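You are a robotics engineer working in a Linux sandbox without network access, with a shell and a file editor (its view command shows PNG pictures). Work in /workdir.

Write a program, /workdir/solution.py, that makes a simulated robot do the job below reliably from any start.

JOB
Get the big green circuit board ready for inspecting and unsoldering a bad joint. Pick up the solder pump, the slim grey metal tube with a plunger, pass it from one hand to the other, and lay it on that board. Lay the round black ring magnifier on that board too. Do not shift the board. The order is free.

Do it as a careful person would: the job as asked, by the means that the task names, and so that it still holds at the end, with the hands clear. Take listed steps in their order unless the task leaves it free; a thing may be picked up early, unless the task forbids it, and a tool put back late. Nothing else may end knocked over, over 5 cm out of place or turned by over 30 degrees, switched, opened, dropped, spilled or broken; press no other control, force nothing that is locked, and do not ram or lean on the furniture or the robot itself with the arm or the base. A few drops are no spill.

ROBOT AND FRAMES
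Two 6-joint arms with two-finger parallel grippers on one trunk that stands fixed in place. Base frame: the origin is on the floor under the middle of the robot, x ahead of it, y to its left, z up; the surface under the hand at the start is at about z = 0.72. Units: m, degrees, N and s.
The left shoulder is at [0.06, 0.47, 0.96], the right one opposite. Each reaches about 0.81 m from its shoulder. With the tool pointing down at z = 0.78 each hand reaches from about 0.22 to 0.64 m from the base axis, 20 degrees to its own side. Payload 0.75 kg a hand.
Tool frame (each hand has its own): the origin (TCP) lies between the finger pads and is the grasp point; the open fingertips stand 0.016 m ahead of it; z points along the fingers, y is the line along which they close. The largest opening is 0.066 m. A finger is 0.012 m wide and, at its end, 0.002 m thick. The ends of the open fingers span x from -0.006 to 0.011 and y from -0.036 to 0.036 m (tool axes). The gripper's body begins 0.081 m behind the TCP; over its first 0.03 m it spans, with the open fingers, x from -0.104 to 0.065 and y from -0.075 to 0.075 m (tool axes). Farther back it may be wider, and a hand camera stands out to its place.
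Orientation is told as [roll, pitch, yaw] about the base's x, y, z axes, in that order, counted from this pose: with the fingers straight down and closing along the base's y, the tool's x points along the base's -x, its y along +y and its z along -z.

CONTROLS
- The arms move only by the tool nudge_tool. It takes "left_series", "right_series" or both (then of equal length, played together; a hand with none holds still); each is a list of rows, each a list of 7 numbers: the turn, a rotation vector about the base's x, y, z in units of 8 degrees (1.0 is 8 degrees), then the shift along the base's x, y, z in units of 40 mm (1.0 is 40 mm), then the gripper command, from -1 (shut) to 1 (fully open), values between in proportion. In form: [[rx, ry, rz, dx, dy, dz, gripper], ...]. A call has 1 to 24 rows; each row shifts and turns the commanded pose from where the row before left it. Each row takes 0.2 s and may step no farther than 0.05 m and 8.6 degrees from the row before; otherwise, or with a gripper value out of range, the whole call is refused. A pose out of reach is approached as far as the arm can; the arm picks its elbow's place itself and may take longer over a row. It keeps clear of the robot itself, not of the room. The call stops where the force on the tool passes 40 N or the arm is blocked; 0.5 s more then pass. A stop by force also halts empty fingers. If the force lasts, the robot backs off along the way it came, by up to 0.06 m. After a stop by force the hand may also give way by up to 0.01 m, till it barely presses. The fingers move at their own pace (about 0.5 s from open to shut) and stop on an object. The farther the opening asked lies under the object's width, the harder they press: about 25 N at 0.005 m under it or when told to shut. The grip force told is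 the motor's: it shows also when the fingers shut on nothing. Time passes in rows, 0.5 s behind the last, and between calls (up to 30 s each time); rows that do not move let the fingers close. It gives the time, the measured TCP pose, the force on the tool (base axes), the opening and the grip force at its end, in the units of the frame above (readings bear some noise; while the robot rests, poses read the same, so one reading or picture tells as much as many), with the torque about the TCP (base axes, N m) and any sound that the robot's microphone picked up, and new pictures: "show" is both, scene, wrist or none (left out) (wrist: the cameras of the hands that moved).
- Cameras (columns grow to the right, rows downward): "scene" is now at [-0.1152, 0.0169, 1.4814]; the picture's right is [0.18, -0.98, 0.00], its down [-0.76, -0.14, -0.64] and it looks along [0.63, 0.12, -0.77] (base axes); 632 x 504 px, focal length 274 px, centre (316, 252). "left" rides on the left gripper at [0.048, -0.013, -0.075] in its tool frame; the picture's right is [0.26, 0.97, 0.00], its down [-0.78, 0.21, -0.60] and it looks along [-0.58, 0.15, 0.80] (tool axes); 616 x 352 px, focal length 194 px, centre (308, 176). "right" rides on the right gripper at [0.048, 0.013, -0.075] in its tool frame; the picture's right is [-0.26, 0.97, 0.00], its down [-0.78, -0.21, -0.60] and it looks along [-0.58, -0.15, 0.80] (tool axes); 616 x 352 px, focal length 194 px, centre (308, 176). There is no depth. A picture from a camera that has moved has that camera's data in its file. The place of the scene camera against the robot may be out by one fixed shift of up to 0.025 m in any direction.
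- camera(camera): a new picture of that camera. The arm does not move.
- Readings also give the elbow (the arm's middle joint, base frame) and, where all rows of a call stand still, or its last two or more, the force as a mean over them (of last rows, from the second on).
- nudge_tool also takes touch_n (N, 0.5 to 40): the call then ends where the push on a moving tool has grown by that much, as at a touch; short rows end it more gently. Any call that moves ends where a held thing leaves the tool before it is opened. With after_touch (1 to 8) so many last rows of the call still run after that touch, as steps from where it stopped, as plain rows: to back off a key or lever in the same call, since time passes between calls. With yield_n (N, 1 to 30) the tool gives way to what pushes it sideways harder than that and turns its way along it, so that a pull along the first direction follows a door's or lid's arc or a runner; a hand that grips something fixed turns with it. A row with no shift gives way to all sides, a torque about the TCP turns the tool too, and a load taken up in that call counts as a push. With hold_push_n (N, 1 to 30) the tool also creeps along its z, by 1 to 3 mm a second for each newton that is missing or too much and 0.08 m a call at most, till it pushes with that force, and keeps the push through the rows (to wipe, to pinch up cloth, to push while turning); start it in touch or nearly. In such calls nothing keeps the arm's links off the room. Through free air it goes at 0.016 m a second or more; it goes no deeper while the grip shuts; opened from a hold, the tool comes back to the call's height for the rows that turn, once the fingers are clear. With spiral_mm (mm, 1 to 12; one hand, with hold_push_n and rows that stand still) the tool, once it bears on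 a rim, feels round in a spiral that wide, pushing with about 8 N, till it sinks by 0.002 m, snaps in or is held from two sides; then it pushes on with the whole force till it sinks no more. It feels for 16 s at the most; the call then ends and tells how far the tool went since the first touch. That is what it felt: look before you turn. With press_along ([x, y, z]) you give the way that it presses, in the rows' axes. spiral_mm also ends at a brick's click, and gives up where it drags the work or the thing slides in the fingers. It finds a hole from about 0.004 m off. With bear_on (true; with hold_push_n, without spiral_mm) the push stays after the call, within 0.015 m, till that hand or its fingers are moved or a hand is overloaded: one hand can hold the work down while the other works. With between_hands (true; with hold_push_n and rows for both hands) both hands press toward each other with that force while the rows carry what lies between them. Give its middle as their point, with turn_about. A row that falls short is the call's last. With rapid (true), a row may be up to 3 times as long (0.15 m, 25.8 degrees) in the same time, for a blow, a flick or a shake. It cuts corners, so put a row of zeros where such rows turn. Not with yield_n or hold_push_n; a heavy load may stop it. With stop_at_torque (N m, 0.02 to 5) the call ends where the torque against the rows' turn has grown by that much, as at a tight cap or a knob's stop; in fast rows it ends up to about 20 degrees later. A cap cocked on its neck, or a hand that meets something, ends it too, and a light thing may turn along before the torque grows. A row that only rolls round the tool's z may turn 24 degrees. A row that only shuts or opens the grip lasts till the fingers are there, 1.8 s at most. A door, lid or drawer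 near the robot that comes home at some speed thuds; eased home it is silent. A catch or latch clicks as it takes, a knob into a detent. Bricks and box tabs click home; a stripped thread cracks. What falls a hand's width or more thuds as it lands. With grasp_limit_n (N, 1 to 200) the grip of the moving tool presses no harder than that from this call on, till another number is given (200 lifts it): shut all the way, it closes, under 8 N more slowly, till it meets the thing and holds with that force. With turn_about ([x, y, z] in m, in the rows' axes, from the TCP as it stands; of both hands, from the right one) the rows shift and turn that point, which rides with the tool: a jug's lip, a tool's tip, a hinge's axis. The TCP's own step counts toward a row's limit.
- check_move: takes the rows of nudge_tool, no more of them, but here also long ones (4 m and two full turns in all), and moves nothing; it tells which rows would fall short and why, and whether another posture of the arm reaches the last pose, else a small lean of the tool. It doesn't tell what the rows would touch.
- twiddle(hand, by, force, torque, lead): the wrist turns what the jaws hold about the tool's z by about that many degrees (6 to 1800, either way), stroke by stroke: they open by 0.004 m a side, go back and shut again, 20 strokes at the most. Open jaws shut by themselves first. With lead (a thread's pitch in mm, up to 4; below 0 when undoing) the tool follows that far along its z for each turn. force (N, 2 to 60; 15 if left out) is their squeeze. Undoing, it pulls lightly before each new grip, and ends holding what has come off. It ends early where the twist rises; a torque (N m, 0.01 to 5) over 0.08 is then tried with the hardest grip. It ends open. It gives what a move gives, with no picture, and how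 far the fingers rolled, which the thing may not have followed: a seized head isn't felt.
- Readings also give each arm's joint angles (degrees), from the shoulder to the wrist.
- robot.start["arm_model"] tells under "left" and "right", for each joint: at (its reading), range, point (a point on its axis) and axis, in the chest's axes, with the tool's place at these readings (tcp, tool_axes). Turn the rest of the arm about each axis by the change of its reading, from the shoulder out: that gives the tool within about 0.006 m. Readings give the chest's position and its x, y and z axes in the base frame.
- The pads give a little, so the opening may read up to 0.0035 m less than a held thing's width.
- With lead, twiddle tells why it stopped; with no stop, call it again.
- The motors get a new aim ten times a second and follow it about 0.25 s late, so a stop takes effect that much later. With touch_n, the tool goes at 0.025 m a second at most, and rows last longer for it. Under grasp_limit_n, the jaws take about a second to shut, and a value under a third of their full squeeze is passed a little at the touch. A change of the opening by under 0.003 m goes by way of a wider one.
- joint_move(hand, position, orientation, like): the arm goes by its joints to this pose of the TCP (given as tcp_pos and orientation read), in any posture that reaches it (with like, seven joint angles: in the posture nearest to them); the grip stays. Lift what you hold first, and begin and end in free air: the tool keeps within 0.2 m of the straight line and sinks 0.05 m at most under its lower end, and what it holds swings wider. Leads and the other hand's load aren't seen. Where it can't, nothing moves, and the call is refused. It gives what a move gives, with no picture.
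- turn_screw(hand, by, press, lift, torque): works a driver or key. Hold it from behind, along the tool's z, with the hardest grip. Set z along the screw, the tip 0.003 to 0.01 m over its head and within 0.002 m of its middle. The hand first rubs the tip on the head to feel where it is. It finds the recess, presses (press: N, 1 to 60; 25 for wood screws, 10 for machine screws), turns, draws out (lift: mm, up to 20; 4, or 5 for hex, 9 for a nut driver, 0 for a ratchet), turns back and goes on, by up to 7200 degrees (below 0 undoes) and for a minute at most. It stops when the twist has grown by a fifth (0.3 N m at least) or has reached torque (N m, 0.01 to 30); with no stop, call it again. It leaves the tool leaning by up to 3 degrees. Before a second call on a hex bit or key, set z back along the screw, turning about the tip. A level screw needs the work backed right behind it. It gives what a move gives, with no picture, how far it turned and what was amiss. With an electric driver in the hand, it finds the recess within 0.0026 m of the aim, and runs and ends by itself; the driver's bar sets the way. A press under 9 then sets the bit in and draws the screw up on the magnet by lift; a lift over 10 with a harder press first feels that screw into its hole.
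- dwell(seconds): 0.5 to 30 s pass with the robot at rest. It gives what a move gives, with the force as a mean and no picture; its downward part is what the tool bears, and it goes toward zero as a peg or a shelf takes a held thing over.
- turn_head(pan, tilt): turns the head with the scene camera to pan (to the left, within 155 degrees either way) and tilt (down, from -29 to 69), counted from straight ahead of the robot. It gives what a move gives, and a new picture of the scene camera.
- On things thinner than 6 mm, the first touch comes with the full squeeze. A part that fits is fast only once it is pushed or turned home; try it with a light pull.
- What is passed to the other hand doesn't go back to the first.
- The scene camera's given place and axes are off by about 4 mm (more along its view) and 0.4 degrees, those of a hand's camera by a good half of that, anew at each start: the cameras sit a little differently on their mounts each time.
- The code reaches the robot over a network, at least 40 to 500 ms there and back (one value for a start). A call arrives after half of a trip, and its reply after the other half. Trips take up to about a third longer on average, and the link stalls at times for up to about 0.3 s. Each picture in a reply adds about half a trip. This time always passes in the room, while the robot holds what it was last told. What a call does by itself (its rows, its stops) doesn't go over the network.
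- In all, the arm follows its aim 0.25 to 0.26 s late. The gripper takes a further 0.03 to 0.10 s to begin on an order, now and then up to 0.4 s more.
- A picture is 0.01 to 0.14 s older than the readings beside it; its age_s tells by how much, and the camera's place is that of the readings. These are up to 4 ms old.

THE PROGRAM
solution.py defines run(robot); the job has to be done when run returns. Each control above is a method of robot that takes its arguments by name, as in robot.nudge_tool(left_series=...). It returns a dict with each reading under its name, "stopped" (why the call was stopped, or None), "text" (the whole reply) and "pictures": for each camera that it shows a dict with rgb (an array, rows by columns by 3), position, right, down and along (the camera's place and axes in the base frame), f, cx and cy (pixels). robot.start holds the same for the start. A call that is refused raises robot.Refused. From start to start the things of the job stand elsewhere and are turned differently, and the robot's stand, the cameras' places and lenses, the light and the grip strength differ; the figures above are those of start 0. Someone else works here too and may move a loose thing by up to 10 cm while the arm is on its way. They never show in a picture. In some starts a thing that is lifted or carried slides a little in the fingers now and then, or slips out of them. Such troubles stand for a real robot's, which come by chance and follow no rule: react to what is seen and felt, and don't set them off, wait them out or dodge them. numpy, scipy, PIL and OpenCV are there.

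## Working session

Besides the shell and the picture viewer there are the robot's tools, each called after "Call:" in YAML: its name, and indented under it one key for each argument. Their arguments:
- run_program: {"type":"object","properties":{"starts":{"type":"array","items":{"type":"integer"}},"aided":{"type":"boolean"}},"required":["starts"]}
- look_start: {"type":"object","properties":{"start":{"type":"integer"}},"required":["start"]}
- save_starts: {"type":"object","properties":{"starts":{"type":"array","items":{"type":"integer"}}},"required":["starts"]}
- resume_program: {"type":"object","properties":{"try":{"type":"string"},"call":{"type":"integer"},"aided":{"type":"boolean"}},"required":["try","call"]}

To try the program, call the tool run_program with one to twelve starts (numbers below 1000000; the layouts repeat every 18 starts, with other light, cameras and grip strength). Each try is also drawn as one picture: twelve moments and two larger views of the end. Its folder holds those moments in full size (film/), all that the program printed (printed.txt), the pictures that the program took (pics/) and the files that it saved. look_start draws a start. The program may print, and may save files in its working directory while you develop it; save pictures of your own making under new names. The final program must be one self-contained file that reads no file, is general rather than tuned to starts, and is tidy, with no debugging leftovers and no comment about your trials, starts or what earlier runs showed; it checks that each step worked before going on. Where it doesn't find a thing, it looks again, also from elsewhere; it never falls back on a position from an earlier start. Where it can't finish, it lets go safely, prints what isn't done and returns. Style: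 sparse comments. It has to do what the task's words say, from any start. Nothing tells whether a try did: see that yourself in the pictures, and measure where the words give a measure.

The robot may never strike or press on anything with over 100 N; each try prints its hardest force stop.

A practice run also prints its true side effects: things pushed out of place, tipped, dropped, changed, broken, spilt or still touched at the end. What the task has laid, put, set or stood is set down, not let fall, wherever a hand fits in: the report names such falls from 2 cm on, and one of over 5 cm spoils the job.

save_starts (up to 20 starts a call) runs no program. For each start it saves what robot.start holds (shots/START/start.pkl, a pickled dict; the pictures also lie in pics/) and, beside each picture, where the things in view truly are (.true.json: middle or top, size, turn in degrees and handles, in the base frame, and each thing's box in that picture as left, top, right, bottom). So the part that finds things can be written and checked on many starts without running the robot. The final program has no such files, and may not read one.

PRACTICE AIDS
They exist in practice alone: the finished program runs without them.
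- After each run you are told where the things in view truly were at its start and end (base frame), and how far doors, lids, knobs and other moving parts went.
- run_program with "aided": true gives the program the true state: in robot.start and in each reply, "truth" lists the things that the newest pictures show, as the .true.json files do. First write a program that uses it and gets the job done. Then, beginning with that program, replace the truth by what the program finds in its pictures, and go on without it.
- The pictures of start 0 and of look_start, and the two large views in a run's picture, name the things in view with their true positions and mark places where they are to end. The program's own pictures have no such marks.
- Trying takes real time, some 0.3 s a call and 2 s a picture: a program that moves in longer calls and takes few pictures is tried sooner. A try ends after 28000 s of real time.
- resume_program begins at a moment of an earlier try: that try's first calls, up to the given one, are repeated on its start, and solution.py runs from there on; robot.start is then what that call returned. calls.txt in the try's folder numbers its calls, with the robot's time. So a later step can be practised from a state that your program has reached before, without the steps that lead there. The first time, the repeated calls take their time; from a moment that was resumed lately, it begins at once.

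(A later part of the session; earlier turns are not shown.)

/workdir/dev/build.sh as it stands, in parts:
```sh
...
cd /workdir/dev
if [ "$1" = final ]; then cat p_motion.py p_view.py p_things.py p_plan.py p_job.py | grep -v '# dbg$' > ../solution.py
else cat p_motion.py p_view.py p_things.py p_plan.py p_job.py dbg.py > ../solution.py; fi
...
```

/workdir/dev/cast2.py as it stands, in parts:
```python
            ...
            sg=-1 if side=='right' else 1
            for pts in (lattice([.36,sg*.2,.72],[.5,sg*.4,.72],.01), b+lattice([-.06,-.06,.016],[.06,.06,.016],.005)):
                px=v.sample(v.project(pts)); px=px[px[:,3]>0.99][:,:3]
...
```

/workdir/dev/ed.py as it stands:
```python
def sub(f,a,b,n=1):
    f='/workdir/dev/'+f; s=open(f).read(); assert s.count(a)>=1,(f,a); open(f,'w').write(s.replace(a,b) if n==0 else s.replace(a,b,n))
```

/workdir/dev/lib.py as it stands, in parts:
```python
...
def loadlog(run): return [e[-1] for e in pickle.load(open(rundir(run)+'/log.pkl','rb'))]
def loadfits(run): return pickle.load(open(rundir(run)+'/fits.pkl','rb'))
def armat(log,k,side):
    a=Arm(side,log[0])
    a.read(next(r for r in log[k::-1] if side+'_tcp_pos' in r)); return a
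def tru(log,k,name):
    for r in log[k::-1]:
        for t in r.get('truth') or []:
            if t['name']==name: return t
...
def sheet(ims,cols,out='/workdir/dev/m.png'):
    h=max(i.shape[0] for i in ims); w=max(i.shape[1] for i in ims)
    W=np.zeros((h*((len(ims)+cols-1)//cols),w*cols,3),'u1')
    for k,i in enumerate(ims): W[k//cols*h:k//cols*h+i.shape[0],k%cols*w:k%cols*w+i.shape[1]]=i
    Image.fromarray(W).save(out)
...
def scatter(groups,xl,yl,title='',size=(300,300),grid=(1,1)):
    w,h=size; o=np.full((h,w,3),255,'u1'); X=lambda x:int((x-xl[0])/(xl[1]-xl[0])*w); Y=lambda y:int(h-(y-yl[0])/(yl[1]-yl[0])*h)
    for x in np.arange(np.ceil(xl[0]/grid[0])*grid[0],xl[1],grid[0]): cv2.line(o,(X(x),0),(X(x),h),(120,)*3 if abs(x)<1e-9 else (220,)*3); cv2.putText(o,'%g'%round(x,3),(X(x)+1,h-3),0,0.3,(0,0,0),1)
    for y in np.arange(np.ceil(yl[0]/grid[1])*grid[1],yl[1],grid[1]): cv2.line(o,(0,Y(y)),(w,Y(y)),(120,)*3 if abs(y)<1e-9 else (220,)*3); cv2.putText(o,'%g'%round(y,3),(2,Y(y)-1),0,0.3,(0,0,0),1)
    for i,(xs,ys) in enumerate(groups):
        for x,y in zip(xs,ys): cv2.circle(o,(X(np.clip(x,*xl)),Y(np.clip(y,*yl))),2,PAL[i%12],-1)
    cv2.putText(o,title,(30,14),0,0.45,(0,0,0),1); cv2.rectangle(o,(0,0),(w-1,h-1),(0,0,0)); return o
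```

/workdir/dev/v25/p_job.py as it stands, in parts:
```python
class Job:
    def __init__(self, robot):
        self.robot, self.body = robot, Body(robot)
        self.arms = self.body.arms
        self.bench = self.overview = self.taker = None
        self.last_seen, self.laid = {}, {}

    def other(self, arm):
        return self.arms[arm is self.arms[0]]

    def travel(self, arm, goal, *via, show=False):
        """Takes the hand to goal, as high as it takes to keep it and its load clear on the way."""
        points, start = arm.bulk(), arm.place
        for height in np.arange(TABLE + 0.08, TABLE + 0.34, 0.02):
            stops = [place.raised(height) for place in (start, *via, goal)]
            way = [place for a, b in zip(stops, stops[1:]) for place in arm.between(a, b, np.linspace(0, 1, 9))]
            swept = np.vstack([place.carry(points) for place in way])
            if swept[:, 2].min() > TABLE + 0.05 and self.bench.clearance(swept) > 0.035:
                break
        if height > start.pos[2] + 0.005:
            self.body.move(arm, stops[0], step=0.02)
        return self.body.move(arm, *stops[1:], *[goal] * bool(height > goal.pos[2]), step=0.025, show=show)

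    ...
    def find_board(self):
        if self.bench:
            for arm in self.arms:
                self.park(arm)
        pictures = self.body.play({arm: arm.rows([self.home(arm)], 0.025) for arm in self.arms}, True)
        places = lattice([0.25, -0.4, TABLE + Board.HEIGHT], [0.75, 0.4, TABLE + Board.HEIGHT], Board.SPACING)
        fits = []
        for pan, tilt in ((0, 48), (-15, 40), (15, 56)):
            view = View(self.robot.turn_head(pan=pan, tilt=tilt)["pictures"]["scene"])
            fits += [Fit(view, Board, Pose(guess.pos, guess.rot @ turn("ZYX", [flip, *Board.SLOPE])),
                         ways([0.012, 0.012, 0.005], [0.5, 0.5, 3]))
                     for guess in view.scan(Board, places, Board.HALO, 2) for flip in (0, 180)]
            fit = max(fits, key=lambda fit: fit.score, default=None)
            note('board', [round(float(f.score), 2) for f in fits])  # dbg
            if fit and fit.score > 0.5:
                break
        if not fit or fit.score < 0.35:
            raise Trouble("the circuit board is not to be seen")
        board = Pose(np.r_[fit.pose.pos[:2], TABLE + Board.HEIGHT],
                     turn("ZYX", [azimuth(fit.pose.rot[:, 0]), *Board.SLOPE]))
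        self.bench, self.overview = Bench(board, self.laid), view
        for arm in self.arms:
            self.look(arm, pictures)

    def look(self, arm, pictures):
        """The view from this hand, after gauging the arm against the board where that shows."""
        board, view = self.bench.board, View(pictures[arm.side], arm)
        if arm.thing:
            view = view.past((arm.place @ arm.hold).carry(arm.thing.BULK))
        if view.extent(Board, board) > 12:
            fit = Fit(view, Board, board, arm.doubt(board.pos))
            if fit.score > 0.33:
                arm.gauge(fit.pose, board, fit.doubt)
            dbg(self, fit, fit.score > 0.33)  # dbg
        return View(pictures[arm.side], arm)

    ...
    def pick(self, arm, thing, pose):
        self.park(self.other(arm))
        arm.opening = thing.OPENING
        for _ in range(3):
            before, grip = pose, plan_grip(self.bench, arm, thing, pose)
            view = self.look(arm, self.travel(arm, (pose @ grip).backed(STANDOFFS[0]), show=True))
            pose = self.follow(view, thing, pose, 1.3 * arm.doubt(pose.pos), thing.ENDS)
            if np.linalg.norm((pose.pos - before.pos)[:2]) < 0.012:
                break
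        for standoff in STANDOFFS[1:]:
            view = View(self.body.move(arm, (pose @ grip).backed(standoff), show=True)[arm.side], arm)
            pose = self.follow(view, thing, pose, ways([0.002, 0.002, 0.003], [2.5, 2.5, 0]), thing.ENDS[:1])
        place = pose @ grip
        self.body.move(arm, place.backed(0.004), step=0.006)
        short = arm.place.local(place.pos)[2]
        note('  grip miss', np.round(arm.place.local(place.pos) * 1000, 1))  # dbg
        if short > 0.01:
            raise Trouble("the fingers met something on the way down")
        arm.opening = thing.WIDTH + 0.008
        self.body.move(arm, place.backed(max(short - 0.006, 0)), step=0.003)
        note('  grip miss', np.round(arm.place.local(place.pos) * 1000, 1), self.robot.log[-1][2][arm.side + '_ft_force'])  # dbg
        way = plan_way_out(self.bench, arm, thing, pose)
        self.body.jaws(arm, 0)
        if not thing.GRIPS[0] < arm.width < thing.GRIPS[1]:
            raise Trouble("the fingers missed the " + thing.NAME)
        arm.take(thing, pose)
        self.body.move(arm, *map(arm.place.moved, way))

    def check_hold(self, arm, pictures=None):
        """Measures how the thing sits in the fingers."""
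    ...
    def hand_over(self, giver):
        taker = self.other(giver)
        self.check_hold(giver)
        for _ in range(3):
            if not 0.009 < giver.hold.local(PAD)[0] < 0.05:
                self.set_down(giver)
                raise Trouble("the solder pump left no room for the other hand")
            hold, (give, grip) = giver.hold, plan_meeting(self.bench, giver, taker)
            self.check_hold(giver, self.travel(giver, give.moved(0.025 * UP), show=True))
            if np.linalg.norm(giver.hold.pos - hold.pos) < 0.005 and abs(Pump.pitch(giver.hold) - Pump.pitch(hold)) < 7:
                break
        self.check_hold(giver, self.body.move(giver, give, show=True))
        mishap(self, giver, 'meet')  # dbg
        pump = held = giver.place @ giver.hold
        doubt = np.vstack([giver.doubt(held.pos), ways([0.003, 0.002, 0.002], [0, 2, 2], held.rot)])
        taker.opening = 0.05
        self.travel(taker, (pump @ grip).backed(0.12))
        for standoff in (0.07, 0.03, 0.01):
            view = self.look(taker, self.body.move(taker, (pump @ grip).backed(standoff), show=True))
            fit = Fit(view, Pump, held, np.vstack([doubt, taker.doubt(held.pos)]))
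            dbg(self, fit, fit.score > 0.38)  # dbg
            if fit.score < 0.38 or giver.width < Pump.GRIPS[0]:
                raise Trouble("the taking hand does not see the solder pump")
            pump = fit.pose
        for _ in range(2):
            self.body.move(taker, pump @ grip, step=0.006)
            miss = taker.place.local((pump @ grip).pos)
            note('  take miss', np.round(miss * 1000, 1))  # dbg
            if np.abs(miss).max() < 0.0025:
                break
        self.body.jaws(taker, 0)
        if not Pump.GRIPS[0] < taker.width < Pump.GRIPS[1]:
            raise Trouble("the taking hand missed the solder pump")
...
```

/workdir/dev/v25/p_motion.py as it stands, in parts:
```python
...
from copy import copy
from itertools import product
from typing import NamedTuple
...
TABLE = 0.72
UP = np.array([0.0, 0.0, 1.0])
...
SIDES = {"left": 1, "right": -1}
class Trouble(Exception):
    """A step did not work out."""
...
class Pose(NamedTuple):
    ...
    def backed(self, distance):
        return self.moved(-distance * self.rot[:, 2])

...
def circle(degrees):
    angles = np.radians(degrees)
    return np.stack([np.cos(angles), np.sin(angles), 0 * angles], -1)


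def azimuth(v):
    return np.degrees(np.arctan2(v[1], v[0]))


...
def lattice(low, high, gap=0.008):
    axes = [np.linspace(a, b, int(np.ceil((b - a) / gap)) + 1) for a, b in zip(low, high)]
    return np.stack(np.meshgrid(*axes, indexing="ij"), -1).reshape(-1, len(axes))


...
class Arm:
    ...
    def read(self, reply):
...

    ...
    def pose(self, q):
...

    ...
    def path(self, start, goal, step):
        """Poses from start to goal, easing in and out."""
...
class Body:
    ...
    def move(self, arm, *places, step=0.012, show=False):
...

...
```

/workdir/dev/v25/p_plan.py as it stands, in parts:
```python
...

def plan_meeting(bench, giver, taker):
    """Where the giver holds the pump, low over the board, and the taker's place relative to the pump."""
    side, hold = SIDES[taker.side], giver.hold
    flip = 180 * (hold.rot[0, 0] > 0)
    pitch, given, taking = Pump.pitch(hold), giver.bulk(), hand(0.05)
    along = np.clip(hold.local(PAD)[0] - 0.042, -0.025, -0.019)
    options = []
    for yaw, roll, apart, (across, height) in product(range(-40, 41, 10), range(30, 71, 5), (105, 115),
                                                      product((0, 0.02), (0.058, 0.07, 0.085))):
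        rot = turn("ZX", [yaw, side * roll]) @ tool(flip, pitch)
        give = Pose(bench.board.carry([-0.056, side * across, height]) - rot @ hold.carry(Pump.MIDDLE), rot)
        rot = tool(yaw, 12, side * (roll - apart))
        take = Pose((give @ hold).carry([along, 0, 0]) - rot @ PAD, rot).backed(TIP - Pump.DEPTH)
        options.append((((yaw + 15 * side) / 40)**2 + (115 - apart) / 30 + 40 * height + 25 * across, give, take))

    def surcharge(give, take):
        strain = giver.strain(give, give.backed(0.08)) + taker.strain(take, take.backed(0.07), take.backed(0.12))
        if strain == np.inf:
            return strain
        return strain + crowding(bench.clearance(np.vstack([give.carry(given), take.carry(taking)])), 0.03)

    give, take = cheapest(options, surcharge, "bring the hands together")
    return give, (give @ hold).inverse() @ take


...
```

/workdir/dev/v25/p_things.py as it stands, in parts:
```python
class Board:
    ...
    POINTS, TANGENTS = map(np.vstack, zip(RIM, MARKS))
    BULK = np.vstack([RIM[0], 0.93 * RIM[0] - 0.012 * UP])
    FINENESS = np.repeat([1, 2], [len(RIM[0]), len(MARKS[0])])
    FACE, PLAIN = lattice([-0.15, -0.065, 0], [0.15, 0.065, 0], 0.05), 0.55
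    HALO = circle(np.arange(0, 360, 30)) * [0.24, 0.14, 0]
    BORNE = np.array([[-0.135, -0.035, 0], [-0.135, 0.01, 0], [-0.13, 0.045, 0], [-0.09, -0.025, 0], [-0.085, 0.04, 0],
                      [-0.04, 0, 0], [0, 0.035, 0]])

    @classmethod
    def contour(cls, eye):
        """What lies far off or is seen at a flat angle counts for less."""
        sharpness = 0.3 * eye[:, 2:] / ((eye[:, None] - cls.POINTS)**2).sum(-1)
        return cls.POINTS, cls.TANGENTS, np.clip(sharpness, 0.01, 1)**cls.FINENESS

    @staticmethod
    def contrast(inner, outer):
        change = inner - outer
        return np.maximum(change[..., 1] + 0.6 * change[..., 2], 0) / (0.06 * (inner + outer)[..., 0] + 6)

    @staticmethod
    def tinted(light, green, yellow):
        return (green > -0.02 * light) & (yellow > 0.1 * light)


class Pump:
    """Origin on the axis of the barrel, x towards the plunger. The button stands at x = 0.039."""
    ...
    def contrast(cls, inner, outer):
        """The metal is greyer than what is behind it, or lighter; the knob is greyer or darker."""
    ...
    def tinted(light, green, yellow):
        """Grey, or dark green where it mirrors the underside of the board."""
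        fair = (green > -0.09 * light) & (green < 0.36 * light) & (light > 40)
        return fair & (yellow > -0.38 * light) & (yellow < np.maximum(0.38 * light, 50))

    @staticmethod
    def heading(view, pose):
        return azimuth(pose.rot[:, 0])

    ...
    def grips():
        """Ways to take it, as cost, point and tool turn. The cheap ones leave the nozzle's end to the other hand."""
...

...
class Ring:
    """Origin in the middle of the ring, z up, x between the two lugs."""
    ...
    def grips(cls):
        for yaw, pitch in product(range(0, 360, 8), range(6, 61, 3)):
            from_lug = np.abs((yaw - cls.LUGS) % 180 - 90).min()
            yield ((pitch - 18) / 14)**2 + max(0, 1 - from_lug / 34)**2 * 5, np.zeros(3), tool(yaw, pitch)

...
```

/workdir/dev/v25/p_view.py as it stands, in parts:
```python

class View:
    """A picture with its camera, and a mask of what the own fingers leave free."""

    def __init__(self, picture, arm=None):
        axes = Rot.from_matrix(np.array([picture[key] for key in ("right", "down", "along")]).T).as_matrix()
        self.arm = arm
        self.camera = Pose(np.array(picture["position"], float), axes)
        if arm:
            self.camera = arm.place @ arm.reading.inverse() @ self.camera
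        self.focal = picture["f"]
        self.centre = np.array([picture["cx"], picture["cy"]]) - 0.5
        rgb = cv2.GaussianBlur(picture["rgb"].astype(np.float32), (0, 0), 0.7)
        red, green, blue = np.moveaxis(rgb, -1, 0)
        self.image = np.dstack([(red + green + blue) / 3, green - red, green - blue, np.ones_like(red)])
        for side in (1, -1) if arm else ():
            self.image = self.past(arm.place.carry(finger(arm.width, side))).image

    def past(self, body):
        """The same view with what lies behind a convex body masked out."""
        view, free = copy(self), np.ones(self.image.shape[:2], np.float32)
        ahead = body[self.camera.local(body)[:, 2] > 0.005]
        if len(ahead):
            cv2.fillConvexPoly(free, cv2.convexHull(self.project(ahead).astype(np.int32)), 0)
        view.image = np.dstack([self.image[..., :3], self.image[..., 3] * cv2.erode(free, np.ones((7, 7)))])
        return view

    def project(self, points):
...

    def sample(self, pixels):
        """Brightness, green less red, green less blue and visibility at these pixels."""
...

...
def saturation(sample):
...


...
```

View /workdir/dev/m.png

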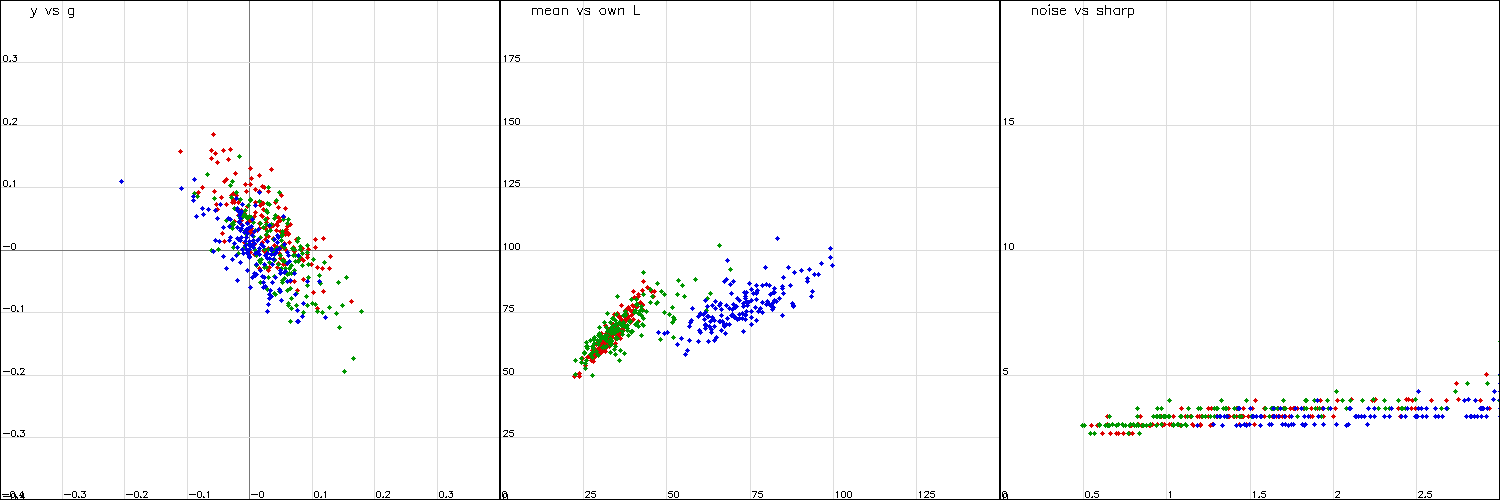

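```bash
cd /workdir/dev; sed -i 's/lattice(\[.36,sg\*.2,.72\],\[.5,sg\*.4,.72\],.01)/lattice([.36,.2,.72],[.5,.4,.72],.01)*[1,sg,1]/' cast2.py; python cast2.py
```

```text
left mean [-0.034  0.09  -0.345  0.16   0.175  0.608 -0.301  0.082  0.2    0.542] 
   sd [0.055 0.056 0.053 0.042 0.081 0.172 0.044 0.034 0.093 0.182]
right mean [ 0.031 -0.085 -0.325  0.14   0.16   0.522 -0.372  0.2    0.122  0.568] 
   sd [0.065 0.106 0.06  0.043 0.08  0.253 0.071 0.076 0.069 0.281]
scene mean [ 0.008  0.003 -0.331  0.151  0.089  0.372 -0.34   0.148  0.078  0.367] 
   sd [0.045 0.048 0.057 0.042 0.04  0.083 0.026 0.014 0.028 0.078]
```

```bash
cd /workdir/dev; cat > cast3.py <<'E'
from lib import *
rows=pickle.load(open('wb.pkl','rb'))
STRIP=lattice([.36,.2,.72],[.52,.44,.72],.01); STRIP=np.vstack([STRIP,STRIP*[1,-1,1]]); DECK=lattice([-0.02,-0.15,0.72],[0.14,0.15,0.72],0.01)
def tint(v,pts):
    px=v.sample(v.project(pts)); px=px[px[:,3]>0.99]; return np.median(px[:,1:3]/(px[:,:1]+1),0),len(px)
C={}
for run in sorted({r[0] for r in rows}):
    log=loadlog(run)
    if len(log)<3 or 'scene' not in (log[2].get('pictures') or {}): continue
    h=View(log[2]['pictures']['scene']); wood=tint(h,STRIP)[0]-tint(h,DECK)[0]; txt=[]
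    for side in ('left','right'):
        t,n=tint(View(log[1]['pictures'][side],armat(log,1,side)),STRIP); C[run,side]=t-wood; txt+=[(t-wood).round(2),n]
    if run>'020':print(run,wood.round(2),tint(h,DECK)[1],*txt)
ims=[]
for shape in ('solder pump','ring magnifier','circuit board'):
    R=[r for r in rows if r[3]==shape and (r[0],r[1]) in C]
    raw=np.array([r[8:10] for r in R]); c=np.array([C[r[0],r[1]] for r in R]); fix=raw-c
    print(shape,raw.mean(0),raw.std(0),fix.mean(0),fix.std(0),np.percentile(fix,[1,99],axis=0).ravel())
    ims+=[scatter([(raw[:,0],raw[:,1]),(fix[:,0],fix[:,1])],(-.3,.5),(-.4,.9),shape,(500,500),(.1,.1))]
sheet(ims,3)
E
python cast3.py
```

```text
020_start55 [-0.38  0.16] 527 [ 0.34 -0.13] 736 [ 0.05 -0.05] 739
020_start57 [-0.35  0.16] 527 [ 0.18 -0.1 ] 740 [ 0.01 -0.  ] 753
020_start59 [-0.32  0.15] 527 [ 0.12 -0.02] 744 [0.07 0.01] 741
020_start60 [-0.35  0.18] 527 [ 0.3 -0.1] 733 [ 0.04 -0.03] 745
020_start61 [-0.34  0.19] 527 [ 0.22 -0.12] 740 [ 0.05 -0.07] 711
020_start63 [-0.38  0.17] 527 [ 0.19 -0.05] 720 [0.06 0.02] 699
021_start60 [-0.35  0.18] 527 [ 0.3  -0.11] 725 [ 0.03 -0.03] 819
022_start55 [-0.39  0.17] 527 [ 0.35 -0.13] 717 [ 0.05 -0.05] 740
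023_start62 [-0.34  0.14] 527 [ 0.27 -0.08] 767 [ 0.08 -0.01] 735
023_start65 [-0.34  0.14] 527 [ 0.08 -0.04] 709 [ 0.04 -0.01] 709
023_start66 [-0.34  0.18] 527 [ 0.19 -0.1 ] 728 [ 0.12 -0.08] 723
023_start67 [-0.37  0.17] 527 [ 0.39 -0.05] 755 [ 0.03 -0.03] 755
023_start68 [-0.32  0.14] 527 [-0.06 -0.02] 718 [ 0.07 -0.03] 727
023_start69 [-0.35  0.16] 527 [ 0.35 -0.16] 715 [ 0.06 -0.02] 706
023_start70 [-0.3   0.15] 527 [ 0.06 -0.02] 732 [-0.01  0.02] 732
023_start71 [-0.3   0.14] 527 [ 0.24 -0.06] 731 [-0.01 -0.  ] 747
solder pump [0.1138 0.1279] [0.0646 0.0798] [0.0145 0.1614] [0.1245 0.0838] [-0.2954 -0.034   0.215   0.3926]
ring magnifier [ 0.0251 -0.0013] [0.0627 0.0758] [-0.1569  0.065 ] [0.1159 0.0737] [-0.4244 -0.0698  0.0731  0.2915]
circuit board [0.2029 0.5923] [0.0729 0.1121] [0.083  0.6369] [0.12   0.1305] [-0.1842  0.3343  0.2487  0.8256]
```

View /workdir/dev/m.png

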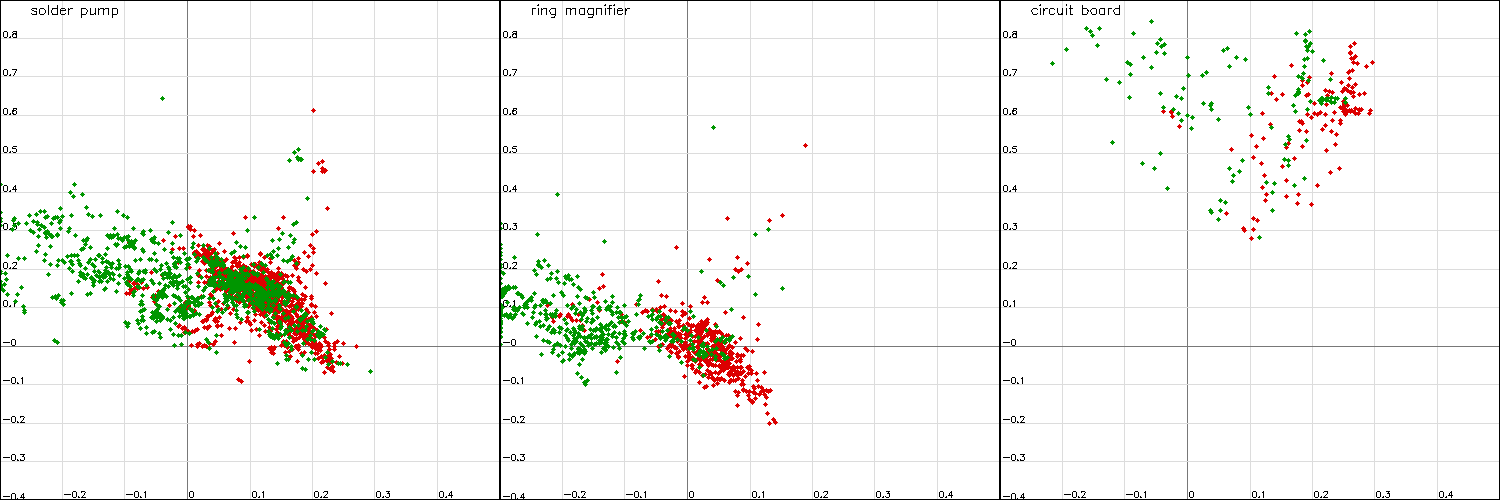

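```bash
cd /workdir/dev; cat > cast3.py <<'E'
from lib import *
rows=pickle.load(open('wb.pkl','rb'))
STRIP=lattice([.36,.2,.72],[.52,.44,.72],.01); DECK=lattice([-0.02,-0.15,0.72],[0.14,0.15,0.72],0.01)
def med(px): return np.median(px[:,1:3]/(px[:,:1]+1),0)
def tint(v,pts):
    px=v.sample(v.project(pts)); return med(px[px[:,3]>0.99])
def mode(px):
    t=px[:,1:3]/(px[:,:1]+1); m=np.median(t,0)
    for _ in range(3): m=np.median(t[np.abs(t-m).sum(1)<0.15],0)
    return m
C={}
for run in sorted({r[0] for r in rows}):
    log=loadlog(run)
    if len(log)<3 or 'scene' not in (log[2].get('pictures') or {}) or 'pictures' not in log[0] or 'left' not in log[0]['pictures']: continue
    h=View(log[2]['pictures']['scene'])
    for side in ('left','right'):
        S=STRIP*[1,SIDES[side],1]; wood=tint(h,S)-tint(h,DECK)
        v0,v1=(View(log[k]['pictures'][side],armat(log,k,side)) for k in (0,1))
        f0,f1=(v.image[v.image[...,3]<0.5] for v in (v0,v1))
        C[run,side]=dict(none=np.zeros(2),fing0=med(f0),fing1=med(f1),mode0=mode(f0),mode1=mode(f1),strip0=tint(v0,S)-wood,strip1=tint(v1,S)-wood,both=(med(f0)+tint(v0,S)-wood)/2)
for shape in ('solder pump','ring magnifier','circuit board'):
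  for side in ('left','right'):
    R=[r for r in rows if r[3]==shape and (r[0],r[1]) in C and r[1]==side]
    if not R: continue
    raw=np.array([r[8:10] for r in R]); print(shape,side,len(R))
    for name in next(iter(C.values())):
        fix=raw-np.array([C[r[0],r[1]][name] for r in R]); print('   %-7s'%name,fix.mean(0).round(3),fix.std(0).round(3),np.percentile(fix,[1,99],axis=0).T.ravel().round(2))
E
python cast3.py
```

```text
solder pump left 430
   none    [0.108 0.117] [0.07  0.076] [-0.09  0.22 -0.04  0.26]
   fing0   [0.09  0.066] [0.058 0.075] [-0.06  0.19 -0.07  0.23]
   fing1   [0.116 0.077] [0.053 0.069] [-0.03  0.2  -0.05  0.23]
   mode0   [0.089 0.083] [0.06  0.079] [-0.06  0.21 -0.07  0.27]
   mode1   [0.099 0.092] [0.051 0.066] [-0.05  0.18 -0.04  0.24]
   strip0  [0.125 0.101] [0.055 0.067] [-0.02  0.23 -0.04  0.23]
   strip1  [0.074 0.132] [0.054 0.066] [-0.07  0.18 -0.02  0.26]
   both    [0.107 0.083] [0.054 0.068] [-0.04  0.21 -0.06  0.22]
solder pump right 616
   none    [0.116 0.134] [0.06 0.08] [-0.01  0.24 -0.04  0.44]
   fing0   [0.066 0.139] [0.062 0.083] [-0.08  0.18 -0.03  0.48]
   fing1   [0.074 0.15 ] [0.062 0.09 ] [-0.07  0.19 -0.02  0.45]
   mode0   [0.075 0.149] [0.062 0.11 ] [-0.07  0.2  -0.07  0.52]
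   mode1   [0.063 0.163] [0.063 0.104] [-0.08  0.19 -0.02  0.46]
   strip0  [0.077 0.155] [0.066 0.075] [-0.08  0.21 -0.04  0.49]
   strip1  [0.072 0.146] [0.065 0.073] [-0.09  0.2  -0.04  0.49]
   both    [0.072 0.147] [0.061 0.078] [-0.08  0.19 -0.03  0.48]
ring magnifier left 425
   none    [ 0.022 -0.009] [0.064 0.067] [-0.2   0.13 -0.14  0.15]
   fing0   [ 0.001 -0.054] [0.044 0.059] [-0.17  0.08 -0.17  0.12]
   fing1   [ 0.027 -0.043] [0.04  0.054] [-0.14  0.09 -0.15  0.12]
   mode0   [-0.002 -0.035] [0.046 0.062] [-0.16  0.11 -0.15  0.16]
   mode1   [ 0.008 -0.025] [0.038 0.053] [-0.16  0.07 -0.13  0.15]
   strip0  [ 0.033 -0.018] [0.042 0.054] [-0.12  0.14 -0.13  0.15]
   strip1  [-0.016  0.012] [0.041 0.053] [-0.16  0.08 -0.1   0.18]
   both    [ 0.017 -0.036] [0.04  0.054] [-0.16  0.1  -0.15  0.13]
ring magnifier right 66
   none    [0.035 0.075] [0.049 0.079] [-0.07  0.14 -0.02  0.33]
   fing0   [-0.007  0.017] [0.039 0.077] [-0.09  0.1  -0.08  0.28]
   fing1   [0.008 0.038] [0.032 0.077] [-0.06  0.11 -0.05  0.29]
   mode0   [0.007 0.004] [0.03  0.081] [-0.06  0.1  -0.11  0.29]
   mode1   [-0.005  0.045] [0.029 0.079] [-0.07  0.09 -0.05  0.3 ]
   strip0  [0.012 0.052] [0.033 0.08 ] [-0.05  0.11 -0.05  0.33]
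   strip1  [0.022 0.031] [0.031 0.077] [-0.05  0.12 -0.04  0.3 ]
   both    [0.002 0.034] [0.032 0.077] [-0.07  0.1  -0.06  0.3 ]
circuit board left 52
   none    [0.178 0.601] [0.079 0.075] [-0.03  0.28  0.4   0.72]
   fing0   [0.166 0.551] [0.038 0.095] [0.09 0.24 0.34 0.71]
   fing1   [0.188 0.568] [0.03 0.09] [0.12 0.24 0.36 0.71]
   mode0   [0.166 0.566] [0.044 0.105] [0.08 0.26 0.34 0.75]
   mode1   [0.169 0.585] [0.027 0.093] [0.1  0.22 0.37 0.72]
   strip0  [0.189 0.597] [0.032 0.089] [0.11 0.25 0.38 0.72]
   strip1  [0.142 0.625] [0.029 0.09 ] [0.07 0.19 0.41 0.75]
   both    [0.177 0.574] [0.033 0.091] [0.1  0.24 0.36 0.71]
circuit board right 71
   none    [0.22  0.581] [0.065 0.135] [0.07 0.29 0.29 0.78]
   fing0   [0.156 0.6  ] [0.055 0.132] [0.03 0.21 0.33 0.8 ]
   fing1   [0.164 0.604] [0.06  0.119] [0.03 0.23 0.37 0.8 ]
   mode0   [0.159 0.616] [0.058 0.125] [0.02 0.22 0.32 0.79]
   mode1   [0.153 0.616] [0.063 0.109] [0.01 0.23 0.38 0.8 ]
   strip0  [0.149 0.624] [0.056 0.14 ] [0.01 0.22 0.34 0.83]
   strip1  [0.142 0.62 ] [0.043 0.157] [0.04 0.22 0.31 0.85]
   both    [0.152 0.612] [0.054 0.136] [0.02 0.22 0.35 0.82]
```

```bash
cd /workdir/dev; python - <<'E'
from ed import sub
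sub('p_motion.py','''    def __init__(self, picture, arm=None):
''','''    def __init__(self, picture, arm=None, cast=0):
''') if 'class View' in open('p_motion.py').read() else sub('p_view.py','''    def __init__(self, picture, arm=None):
''','''    def __init__(self, picture, arm=None, cast=0):
''')
sub('p_view.py','''        red, green, blue = np.moveaxis(rgb, -1, 0)
        self.image = np.dstack([(red + green + blue) / 3, green - red, green - blue, np.ones_like(red)])
''','''        light = rgb.mean(-1, keepdims=True)
        tinge = np.float32(cast) * np.minimum(light, 6 * (255 - light))
        self.image = np.dstack([light, rgb[..., 1:2] - rgb[..., ::2] - tinge, np.ones_like(light)])
''')
sub('p_view.py','''    def past(self, body):
''','''    def cast(self):
        """The camera's colour cast, taken from the robot's own grey parts: the fingers, or the deck below the head."""
        own = self.image[self.image[..., 3] < 0.5] if self.arm else self.sample(self.project(DECK))
        return np.median(own[:, 1:3] / (own[:, :1] + 1), axis=0) - 0.02

    def past(self, body):
''')
sub('p_view.py','''class View:
''','''DECK = lattice([0, -0.15, TABLE], [0.14, 0.15, TABLE])


class View:
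''')
sub('p_job.py','''        self.last_seen, self.laid = {}, {}
''','''        self.casts, self.last_seen, self.laid = {}, {}, {}
        self.meetings = cycle((15, -10, 35))
''')
sub('p_job.py','''    def travel(self''','''    def view(self, pictures, arm=None):
        """The view from a hand or from the head, freed of the colour cast of that camera's first picture."""
        name = arm.side if arm else "scene"
        if name not in self.casts:
            self.casts[name] = View(pictures[name], arm).cast()
        return View(pictures[name], arm, self.casts[name])

    def travel(self''')
s=open('p_job.py').read()
s=s.replace('View(self.robot.turn_head(pan=pan, tilt=tilt)["pictures"]["scene"])','self.view(self.robot.turn_head(pan=pan, tilt=tilt)["pictures"])')
s=s.replace('View(pictures[arm.side], arm)','self.view(pictures, arm)')
s=s.replace('View(self.body.move(arm, (pose @ grip).backed(standoff), show=True)[arm.side], arm)','self.view(self.body.move(arm, (pose @ grip).backed(standoff), show=True), arm)')
open('p_job.py','w').write(s)
sub('p_motion.py','from itertools import product','from itertools import cycle, product')
sub('p_things.py','(green > -0.09 * light)','(green > -0.11 * light)')
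sub('p_job.py','''        taker = self.other(giver)
        self.check_hold(giver)
''','''        taker, slant = self.other(giver), next(self.meetings)
        self.check_hold(giver)
''')
sub('p_job.py','plan_meeting(self.bench, giver, taker)','plan_meeting(self.bench, giver, taker, slant)')
sub('p_plan.py','def plan_meeting(bench, giver, taker):','def plan_meeting(bench, giver, taker, slant):')
sub('p_plan.py','((yaw + 15 * side) / 40)**2 + (115','((yaw + slant * side) / 40)**2 + (115')
sub('p_job.py','''            if fit.score < 0.38 or giver.width < Pump.GRIPS[0]:
                raise Trouble("the taking hand does not see the solder pump")
            pump = fit.pose
''','''            if fit.score > 0.38:
                pump = fit.pose
        if pump is held or giver.width < Pump.GRIPS[0]:
            raise Trouble("the taking hand does not see the solder pump")
''')
E
grep -n "View(" p_*.py; grep -n plan_meeting *.py | grep -v "^p_"
cat > c68.py <<'E'
from lib import *
_casts={}
def castof(log,side):
    key=(id(log),side)
    if key not in _casts:
        k=next(k for k in range(1,len(log)) if side in (log[k].get('pictures') or {}))
        _casts[key]=(log,View(log[k]['pictures'][side],None if side=='scene' else armat(log,k,side)).cast())
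    return _casts[key][1]
def mkview(log,f,wb=True):
    pic=log[f['k']]['pictures'][f['side']]; c=castof(log,f['side']) if wb else 0
    if f['side']=='scene': return View(pic,None,c)
    a=armat(log,f['k'],f['side']); a.bias=f['arm']['bias']; a.skew=f['arm']['skew']; a.spread=f['arm']['spread']; a.gauged=Pose(*f['arm']['gauged'])
    return View(pic,a,c)
SH={'solder pump':Pump,'ring magnifier':Ring,'circuit board':Board}
def runs(first=10): return [os.path.basename(d) for d in sorted(glob.glob('/workdir/runs/*')) if os.path.exists(d+'/fits.pkl') and int(os.path.basename(d)[:3])>=first]
E
cat > rh.py <<'E'
from c68 import *
data=[]
for run in runs():
    log=loadlog(run); fits,_=loadfits(run); seq=[]
    for f in fits:
        if f['shape']=='ring magnifier' and f['side']!='scene' and not f['held'] and f['good'] and f.get('arm') and f['score']>0.6:
            t=tru(log,f['k'],'ring magnifier')
            if not t or np.linalg.norm((np.array(t['centre'])-f['pose'][0])[:2])>0.04: continue
            v=mkview(log,f); pose=Pose(*f['pose']); c=v.project(pose.pos)
            if np.linalg.norm(c-v.centre)>170: continue
            data.append((run,f['k'],v,pose,t['yaw'],t['centre']))
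    _c=globals().get('_casts'); 
print(len(data))
for d in data: d[2].image=d[2].image.astype(np.float16)
pickle.dump([(r,k,dict(v.__dict__,arm=None,camera=tuple(v.camera)),tuple(p),y,c) for r,k,v,p,y,c in data],open('rh.pkl','wb'))
E
python rh.py; ls -la rh.pkl
```

```text
p_job.py:18:            self.casts[name] = View(pictures[name], arm).cast()
p_job.py:19:        return View(pictures[name], arm, self.casts[name])
t.py:22:                give,grip=plan_meeting(bench,R,L); take=give@R.hold@grip
196
-rw-r--r-- 1 agent agent 340091324 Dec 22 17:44 rh.pkl
```

```bash
cd /workdir/dev; sed -i 's/plan_meeting(bench,R,L)/plan_meeting(bench,R,L,15)/' t.py; cat > rh2.py <<'E'
from c68 import *
D=[]
for r,k,d,p,y,c in pickle.load(open('rh.pkl','rb')):
    v=View.__new__(View); v.__dict__.update(d); v.camera=Pose(*v.camera); v.image=v.image.astype(np.float32); D.append((r,k,v,Pose(*p),y,c))
def rate(f,off=None,show=True):
    h=np.array([f(v,p) for r,k,v,p,y,c in D]); y=np.array([d[4] for d in D])
    o=np.degrees(np.angle(np.exp(1j*np.radians(h-y)).mean())) if off is None else off
    e=(h-y-o+180)%360-180
    if show: print('off %.0f'%o,'bad',(abs(e)>15).sum(),'of',len(e),'sd',e[abs(e)<15].std().round(1),[(d[0][4:],d[1],int(x),int(1000*np.linalg.norm(d[2].camera.pos-d[3].pos))) for d,x in zip(D,e) if abs(x)>15])
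    return e
if __name__=='__main__': rate(Ring.heading)
E
python rh2.py
```

```text
off 153 bad 44 of 196 sd 3.7 [('start36', 36, -112, 178), ('start43', 42, -121, 113), ('start45', 41, -121, 136), ('start45', 42, 94, 112), ('start46', 38, -110, 167), ('start46', 39, -107, 135), ('start46', 40, -131, 111), ('start47', 101, 122, 138), ('start48', 66, 27, 171), ('start48', 67, -71, 134), ('start48', 88, 113, 138), ('start48', 89, 116, 110), ('start49', 111, -118, 176), ('start49', 112, -118, 137), ('start50', 80, -117, 138), ('start50', 100, -117, 137), ('start50', 101, -117, 114), ('start41', 42, -122, 135), ('start41', 43, -119, 111), ('start51', 42, -79, 179), ('start51', 43, 115, 133), ('start53', 41, -111, 173), ('start53', 42, -108, 137), ('start53', 43, -111, 111), ('start55', 32, 82, 136), ('start64', 38, -113, 171), ('start64', 39, -113, 138), ('start64', 40, -110, 109), ('start56', 63, 83, 136), ('start60', 133, 122, 135), ('start60', 134, 116, 111), ('start55', 38, -109, 172), ('start55', 39, 82, 137), ('start59', 39, -119, 171), ('start59', 42, -109, 259), ('start59', 45, -109, 134), ('start59', 46, -85, 110), ('start60', 40, 122, 180), ('start60', 41, 122, 135), ('start60', 42, 122, 109), ('start63', 42, -121, 135), ('start60', 73, 122, 136), ('start60', 74, 116, 109), ('start55', 51, 85, 135)]
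```

```bash
cd /workdir/dev; cat > rh3.py <<'E'
from rh2 import *
A=np.arange(0,360,3)
def old(view,pose):
    spokes = circle(A[:, None, None] + Ring.LUGS[:, None] + [0, -14, 14])
    colour = view.sample(view.project(pose.pos + 0.0288 * spokes - 0.001 * UP))
    lug, beside = colour[:, :, :1], colour[:, :, 1:]
    unlike = 1 + (saturation(lug) / 0.3)**2 + (lug[..., 0] / 90)**4
    return np.sqrt((Ring.contrast(lug, beside) / unlike).min(-1) * colour[..., 3].min(-1)).sum(-1)
def make(radii=(0.028,0.031),z=0.0,wide=14,neutral=0.6,pw=0.5,grey=True,cap=9):
  def new(view,pose):
    spokes=circle(A[:,None,None,None]+Ring.LUGS[:,None,None]+np.array([0,-wide,wide]))*np.array(radii)[:,None,None]+z*UP
    colour=view.sample(view.project(pose.pos+spokes))
    eye=view.camera.pos-pose.pos
    cross=spokes+(0.008-z)/eye[2]*eye
    seen=(np.linalg.norm(cross[...,:2],axis=-1)>0.0245)&(colour[...,3]>0.99)
    lug,beside=colour[...,:1,:],colour[...,1:,:]
    unlike = 1 + (saturation(lug) / 0.3)**2 + (lug[..., 0] / 90)**4
    c=np.minimum((Ring.contrast(lug,beside)/unlike).min(-1),cap)**pw
    ok=seen.all(-1); n=ok.sum(-1)
    return np.where(n>0,(c*ok).sum(-1)/np.maximum(n,1),neutral).sum(-1)
  return new
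y=np.array([d[4] for d in D])+153; dist=np.array([np.linalg.norm(d[2].camera.pos-d[3].pos) for d in D])
far=np.flatnonzero(dist>0.2); pairs=[(i,j) for i in far for j in range(i+1,min(i+3,len(D))) if D[j][0]==D[i][0] and 0.15<dist[j]<0.2 and D[j][1]-D[i][1]<4 and abs(y[i]-y[j])<3 and (j==i+1)]
def blurred(v,s):
    w=copy(v); w.image=np.dstack([cv2.GaussianBlur(v.image[...,:3],(0,0),s),v.image[...,3]]) if s else v.image; return w
V={s:[blurred(d[2],s) for d in D] for s in (0,1.3)}
def ev(f,name):
    out=[]
    for s in V:
        S=np.array([f(v,d[3]) for v,d in zip(V[s],D)])
        err=lambda s,i:abs((A[s.argmax()]-y[i]+180)%360-180)
        mar=lambda s,i:(lambda near:s[near].max()-s[~near].max())(abs((A-y[i]+180)%360-180)<15)
        out+=['far %d/%d near %d/%d pair %d/%d m%.2f'%(sum(err(S[i],i)>15 for i in far),len(far),sum(err(S[i],i)>15 for i in range(len(D)) if i not in far),len(D)-len(far),sum(err(S[i]+S[j],j)>15 for i,j in pairs),len(pairs),np.percentile([mar(S[i]+S[j],j) for i,j in pairs],10))]
    print('%-28s'%name,' | '.join(out))
if __name__=='__main__':
  ev(old,'old')
  for kw in [{},dict(neutral=.4),dict(neutral=.8),dict(neutral=1.0),dict(z=-0.002),dict(z=0.002),dict(radii=(0.029,)),dict(radii=(0.027,0.0295,0.032)),dict(wide=11),dict(wide=17),dict(cap=2),dict(pw=1,cap=3,neutral=.6)]: ev(make(**kw),str(kw))
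E
python rh3.py
```

```text
old                          far 1/80 near 43/116 pair 2/42 m0.58 | far 3/80 near 42/116 pair 1/42 m0.49
{}                           far 0/80 near 23/116 pair 0/42 m1.10 | far 1/80 near 24/116 pair 0/42 m0.82
{'neutral': 0.4}             far 0/80 near 33/116 pair 0/42 m1.10 | far 1/80 near 33/116 pair 0/42 m0.82
{'neutral': 0.8}             far 0/80 near 15/116 pair 0/42 m1.10 | far 1/80 near 21/116 pair 0/42 m0.82
{'neutral': 1.0}             far 0/80 near 15/116 pair 0/42 m1.10 | far 1/80 near 20/116 pair 0/42 m0.82
{'z': -0.002}                far 0/80 near 29/116 pair 0/42 m0.78 | far 2/80 near 31/116 pair 0/42 m0.63
{'z': 0.002}                 far 1/80 near 25/116 pair 0/42 m1.15 | far 1/80 near 30/116 pair 0/42 m0.95
{'radii': (0.029,)}          far 1/80 near 35/116 pair 1/42 m1.05 | far 2/80 near 32/116 pair 1/42 m0.77
{'radii': (0.027, 0.0295, 0.032)} far 1/80 near 20/116 pair 0/42 m1.09 | far 1/80 near 21/116 pair 0/42 m0.85
{'wide': 11}                 far 0/80 near 19/116 pair 0/42 m1.05 | far 1/80 near 20/116 pair 0/42 m0.74
{'wide': 17}                 far 0/80 near 27/116 pair 0/42 m1.20 | far 2/80 near 26/116 pair 0/42 m0.96
{'cap': 2}                   far 0/80 near 32/116 pair 1/42 m0.87 | far 2/80 near 31/116 pair 0/42 m0.71
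{'pw': 1, 'cap': 3, 'neutral': 0.6} far 0/80 near 18/116 pair 0/42 m2.21 | far 1/80 near 20/116 pair 0/42 m1.55
```

```bash
cd /workdir/dev; python - <<'E'
from ed import sub
s=open('p_things.py').read()
a=s.index('    @classmethod\n    def heading(cls, view, pose):'); b=s.index('    @classmethod\n    def grips(cls):')
s=s[:a]+'''    @classmethod
    def heading(cls, fits):
        """The direction in which a pair of dark grey lugs stands out most; the ring itself may hide one."""
        angles, evidence = np.arange(0, 360, 3), 0
        spokes = circle(angles[:, None, None, None] + cls.LUGS[:, None, None] + [0, -12, 12]) * [[[0.028]], [[0.031]]]
        for fit in fits:
            colour, eye = fit.view.sample(fit.view.project(fit.pose.pos + spokes)), fit.view.camera.pos - fit.pose.pos
            clear = np.linalg.norm((spokes + cls.HEIGHT * eye / eye[2])[..., :2], axis=-1) > 0.0245
            lug, beside = colour[..., :1, :], colour[..., 1:, :]
            unlike = 1 + (saturation(lug) / 0.3)**2 + (lug[..., 0] / 90)**4
            stands_out = np.sqrt((cls.contrast(lug, beside) / unlike).min(-1))
            evidence += np.where((clear & (colour[..., 3] > 0.99)).all(-1), stands_out, 0.8).sum((1, 2))
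        return angles[evidence.argmax()]

'''+s[b:]
open('p_things.py','w').write(s)
sub('p_things.py','''    def heading(view, pose):
        return azimuth(pose.rot[:, 0])''','''    def heading(fits):
        return azimuth(fits[-1].pose.rot[:, 0])''')
sub('p_things.py','max(0, 1 - from_lug / 34)**2 * 5','max(0, 1 - from_lug / 45)**2 * 6')
E
cat > rh4.py <<'E'
from rh3 import *
from types import SimpleNamespace as NS
for s in V:
    F=[NS(view=v,pose=d[3]) for v,d in zip(V[s],D)]
    e=lambda I:abs((Ring.heading([F[i] for i in I])-y[I[-1]]+180)%360-180)
    print(sum(e([i])>15 for i in far),len(far),sum(e([i,j])>15 for i,j in pairs),len(pairs),max(e([i,j]) for i,j in pairs))
run='023_start68'; log=loadlog(run); fits,_=loadfits(run)
F={f['k']:NS(view=mkview(log,f),pose=Pose(*f['pose'])) for f in fits if f['shape']=='ring magnifier' and f['k'] in(85,86,95,96)}
print([Ring.heading([F[k] for k in ks]) for ks in ((85,),(85,86),(95,),(95,96))])
E
python rh4.py
```

```text
0 80 0 42 9.0
1 80 0 42 9.0
[np.int64(273), np.int64(273), np.int64(315), np.int64(315)]
```

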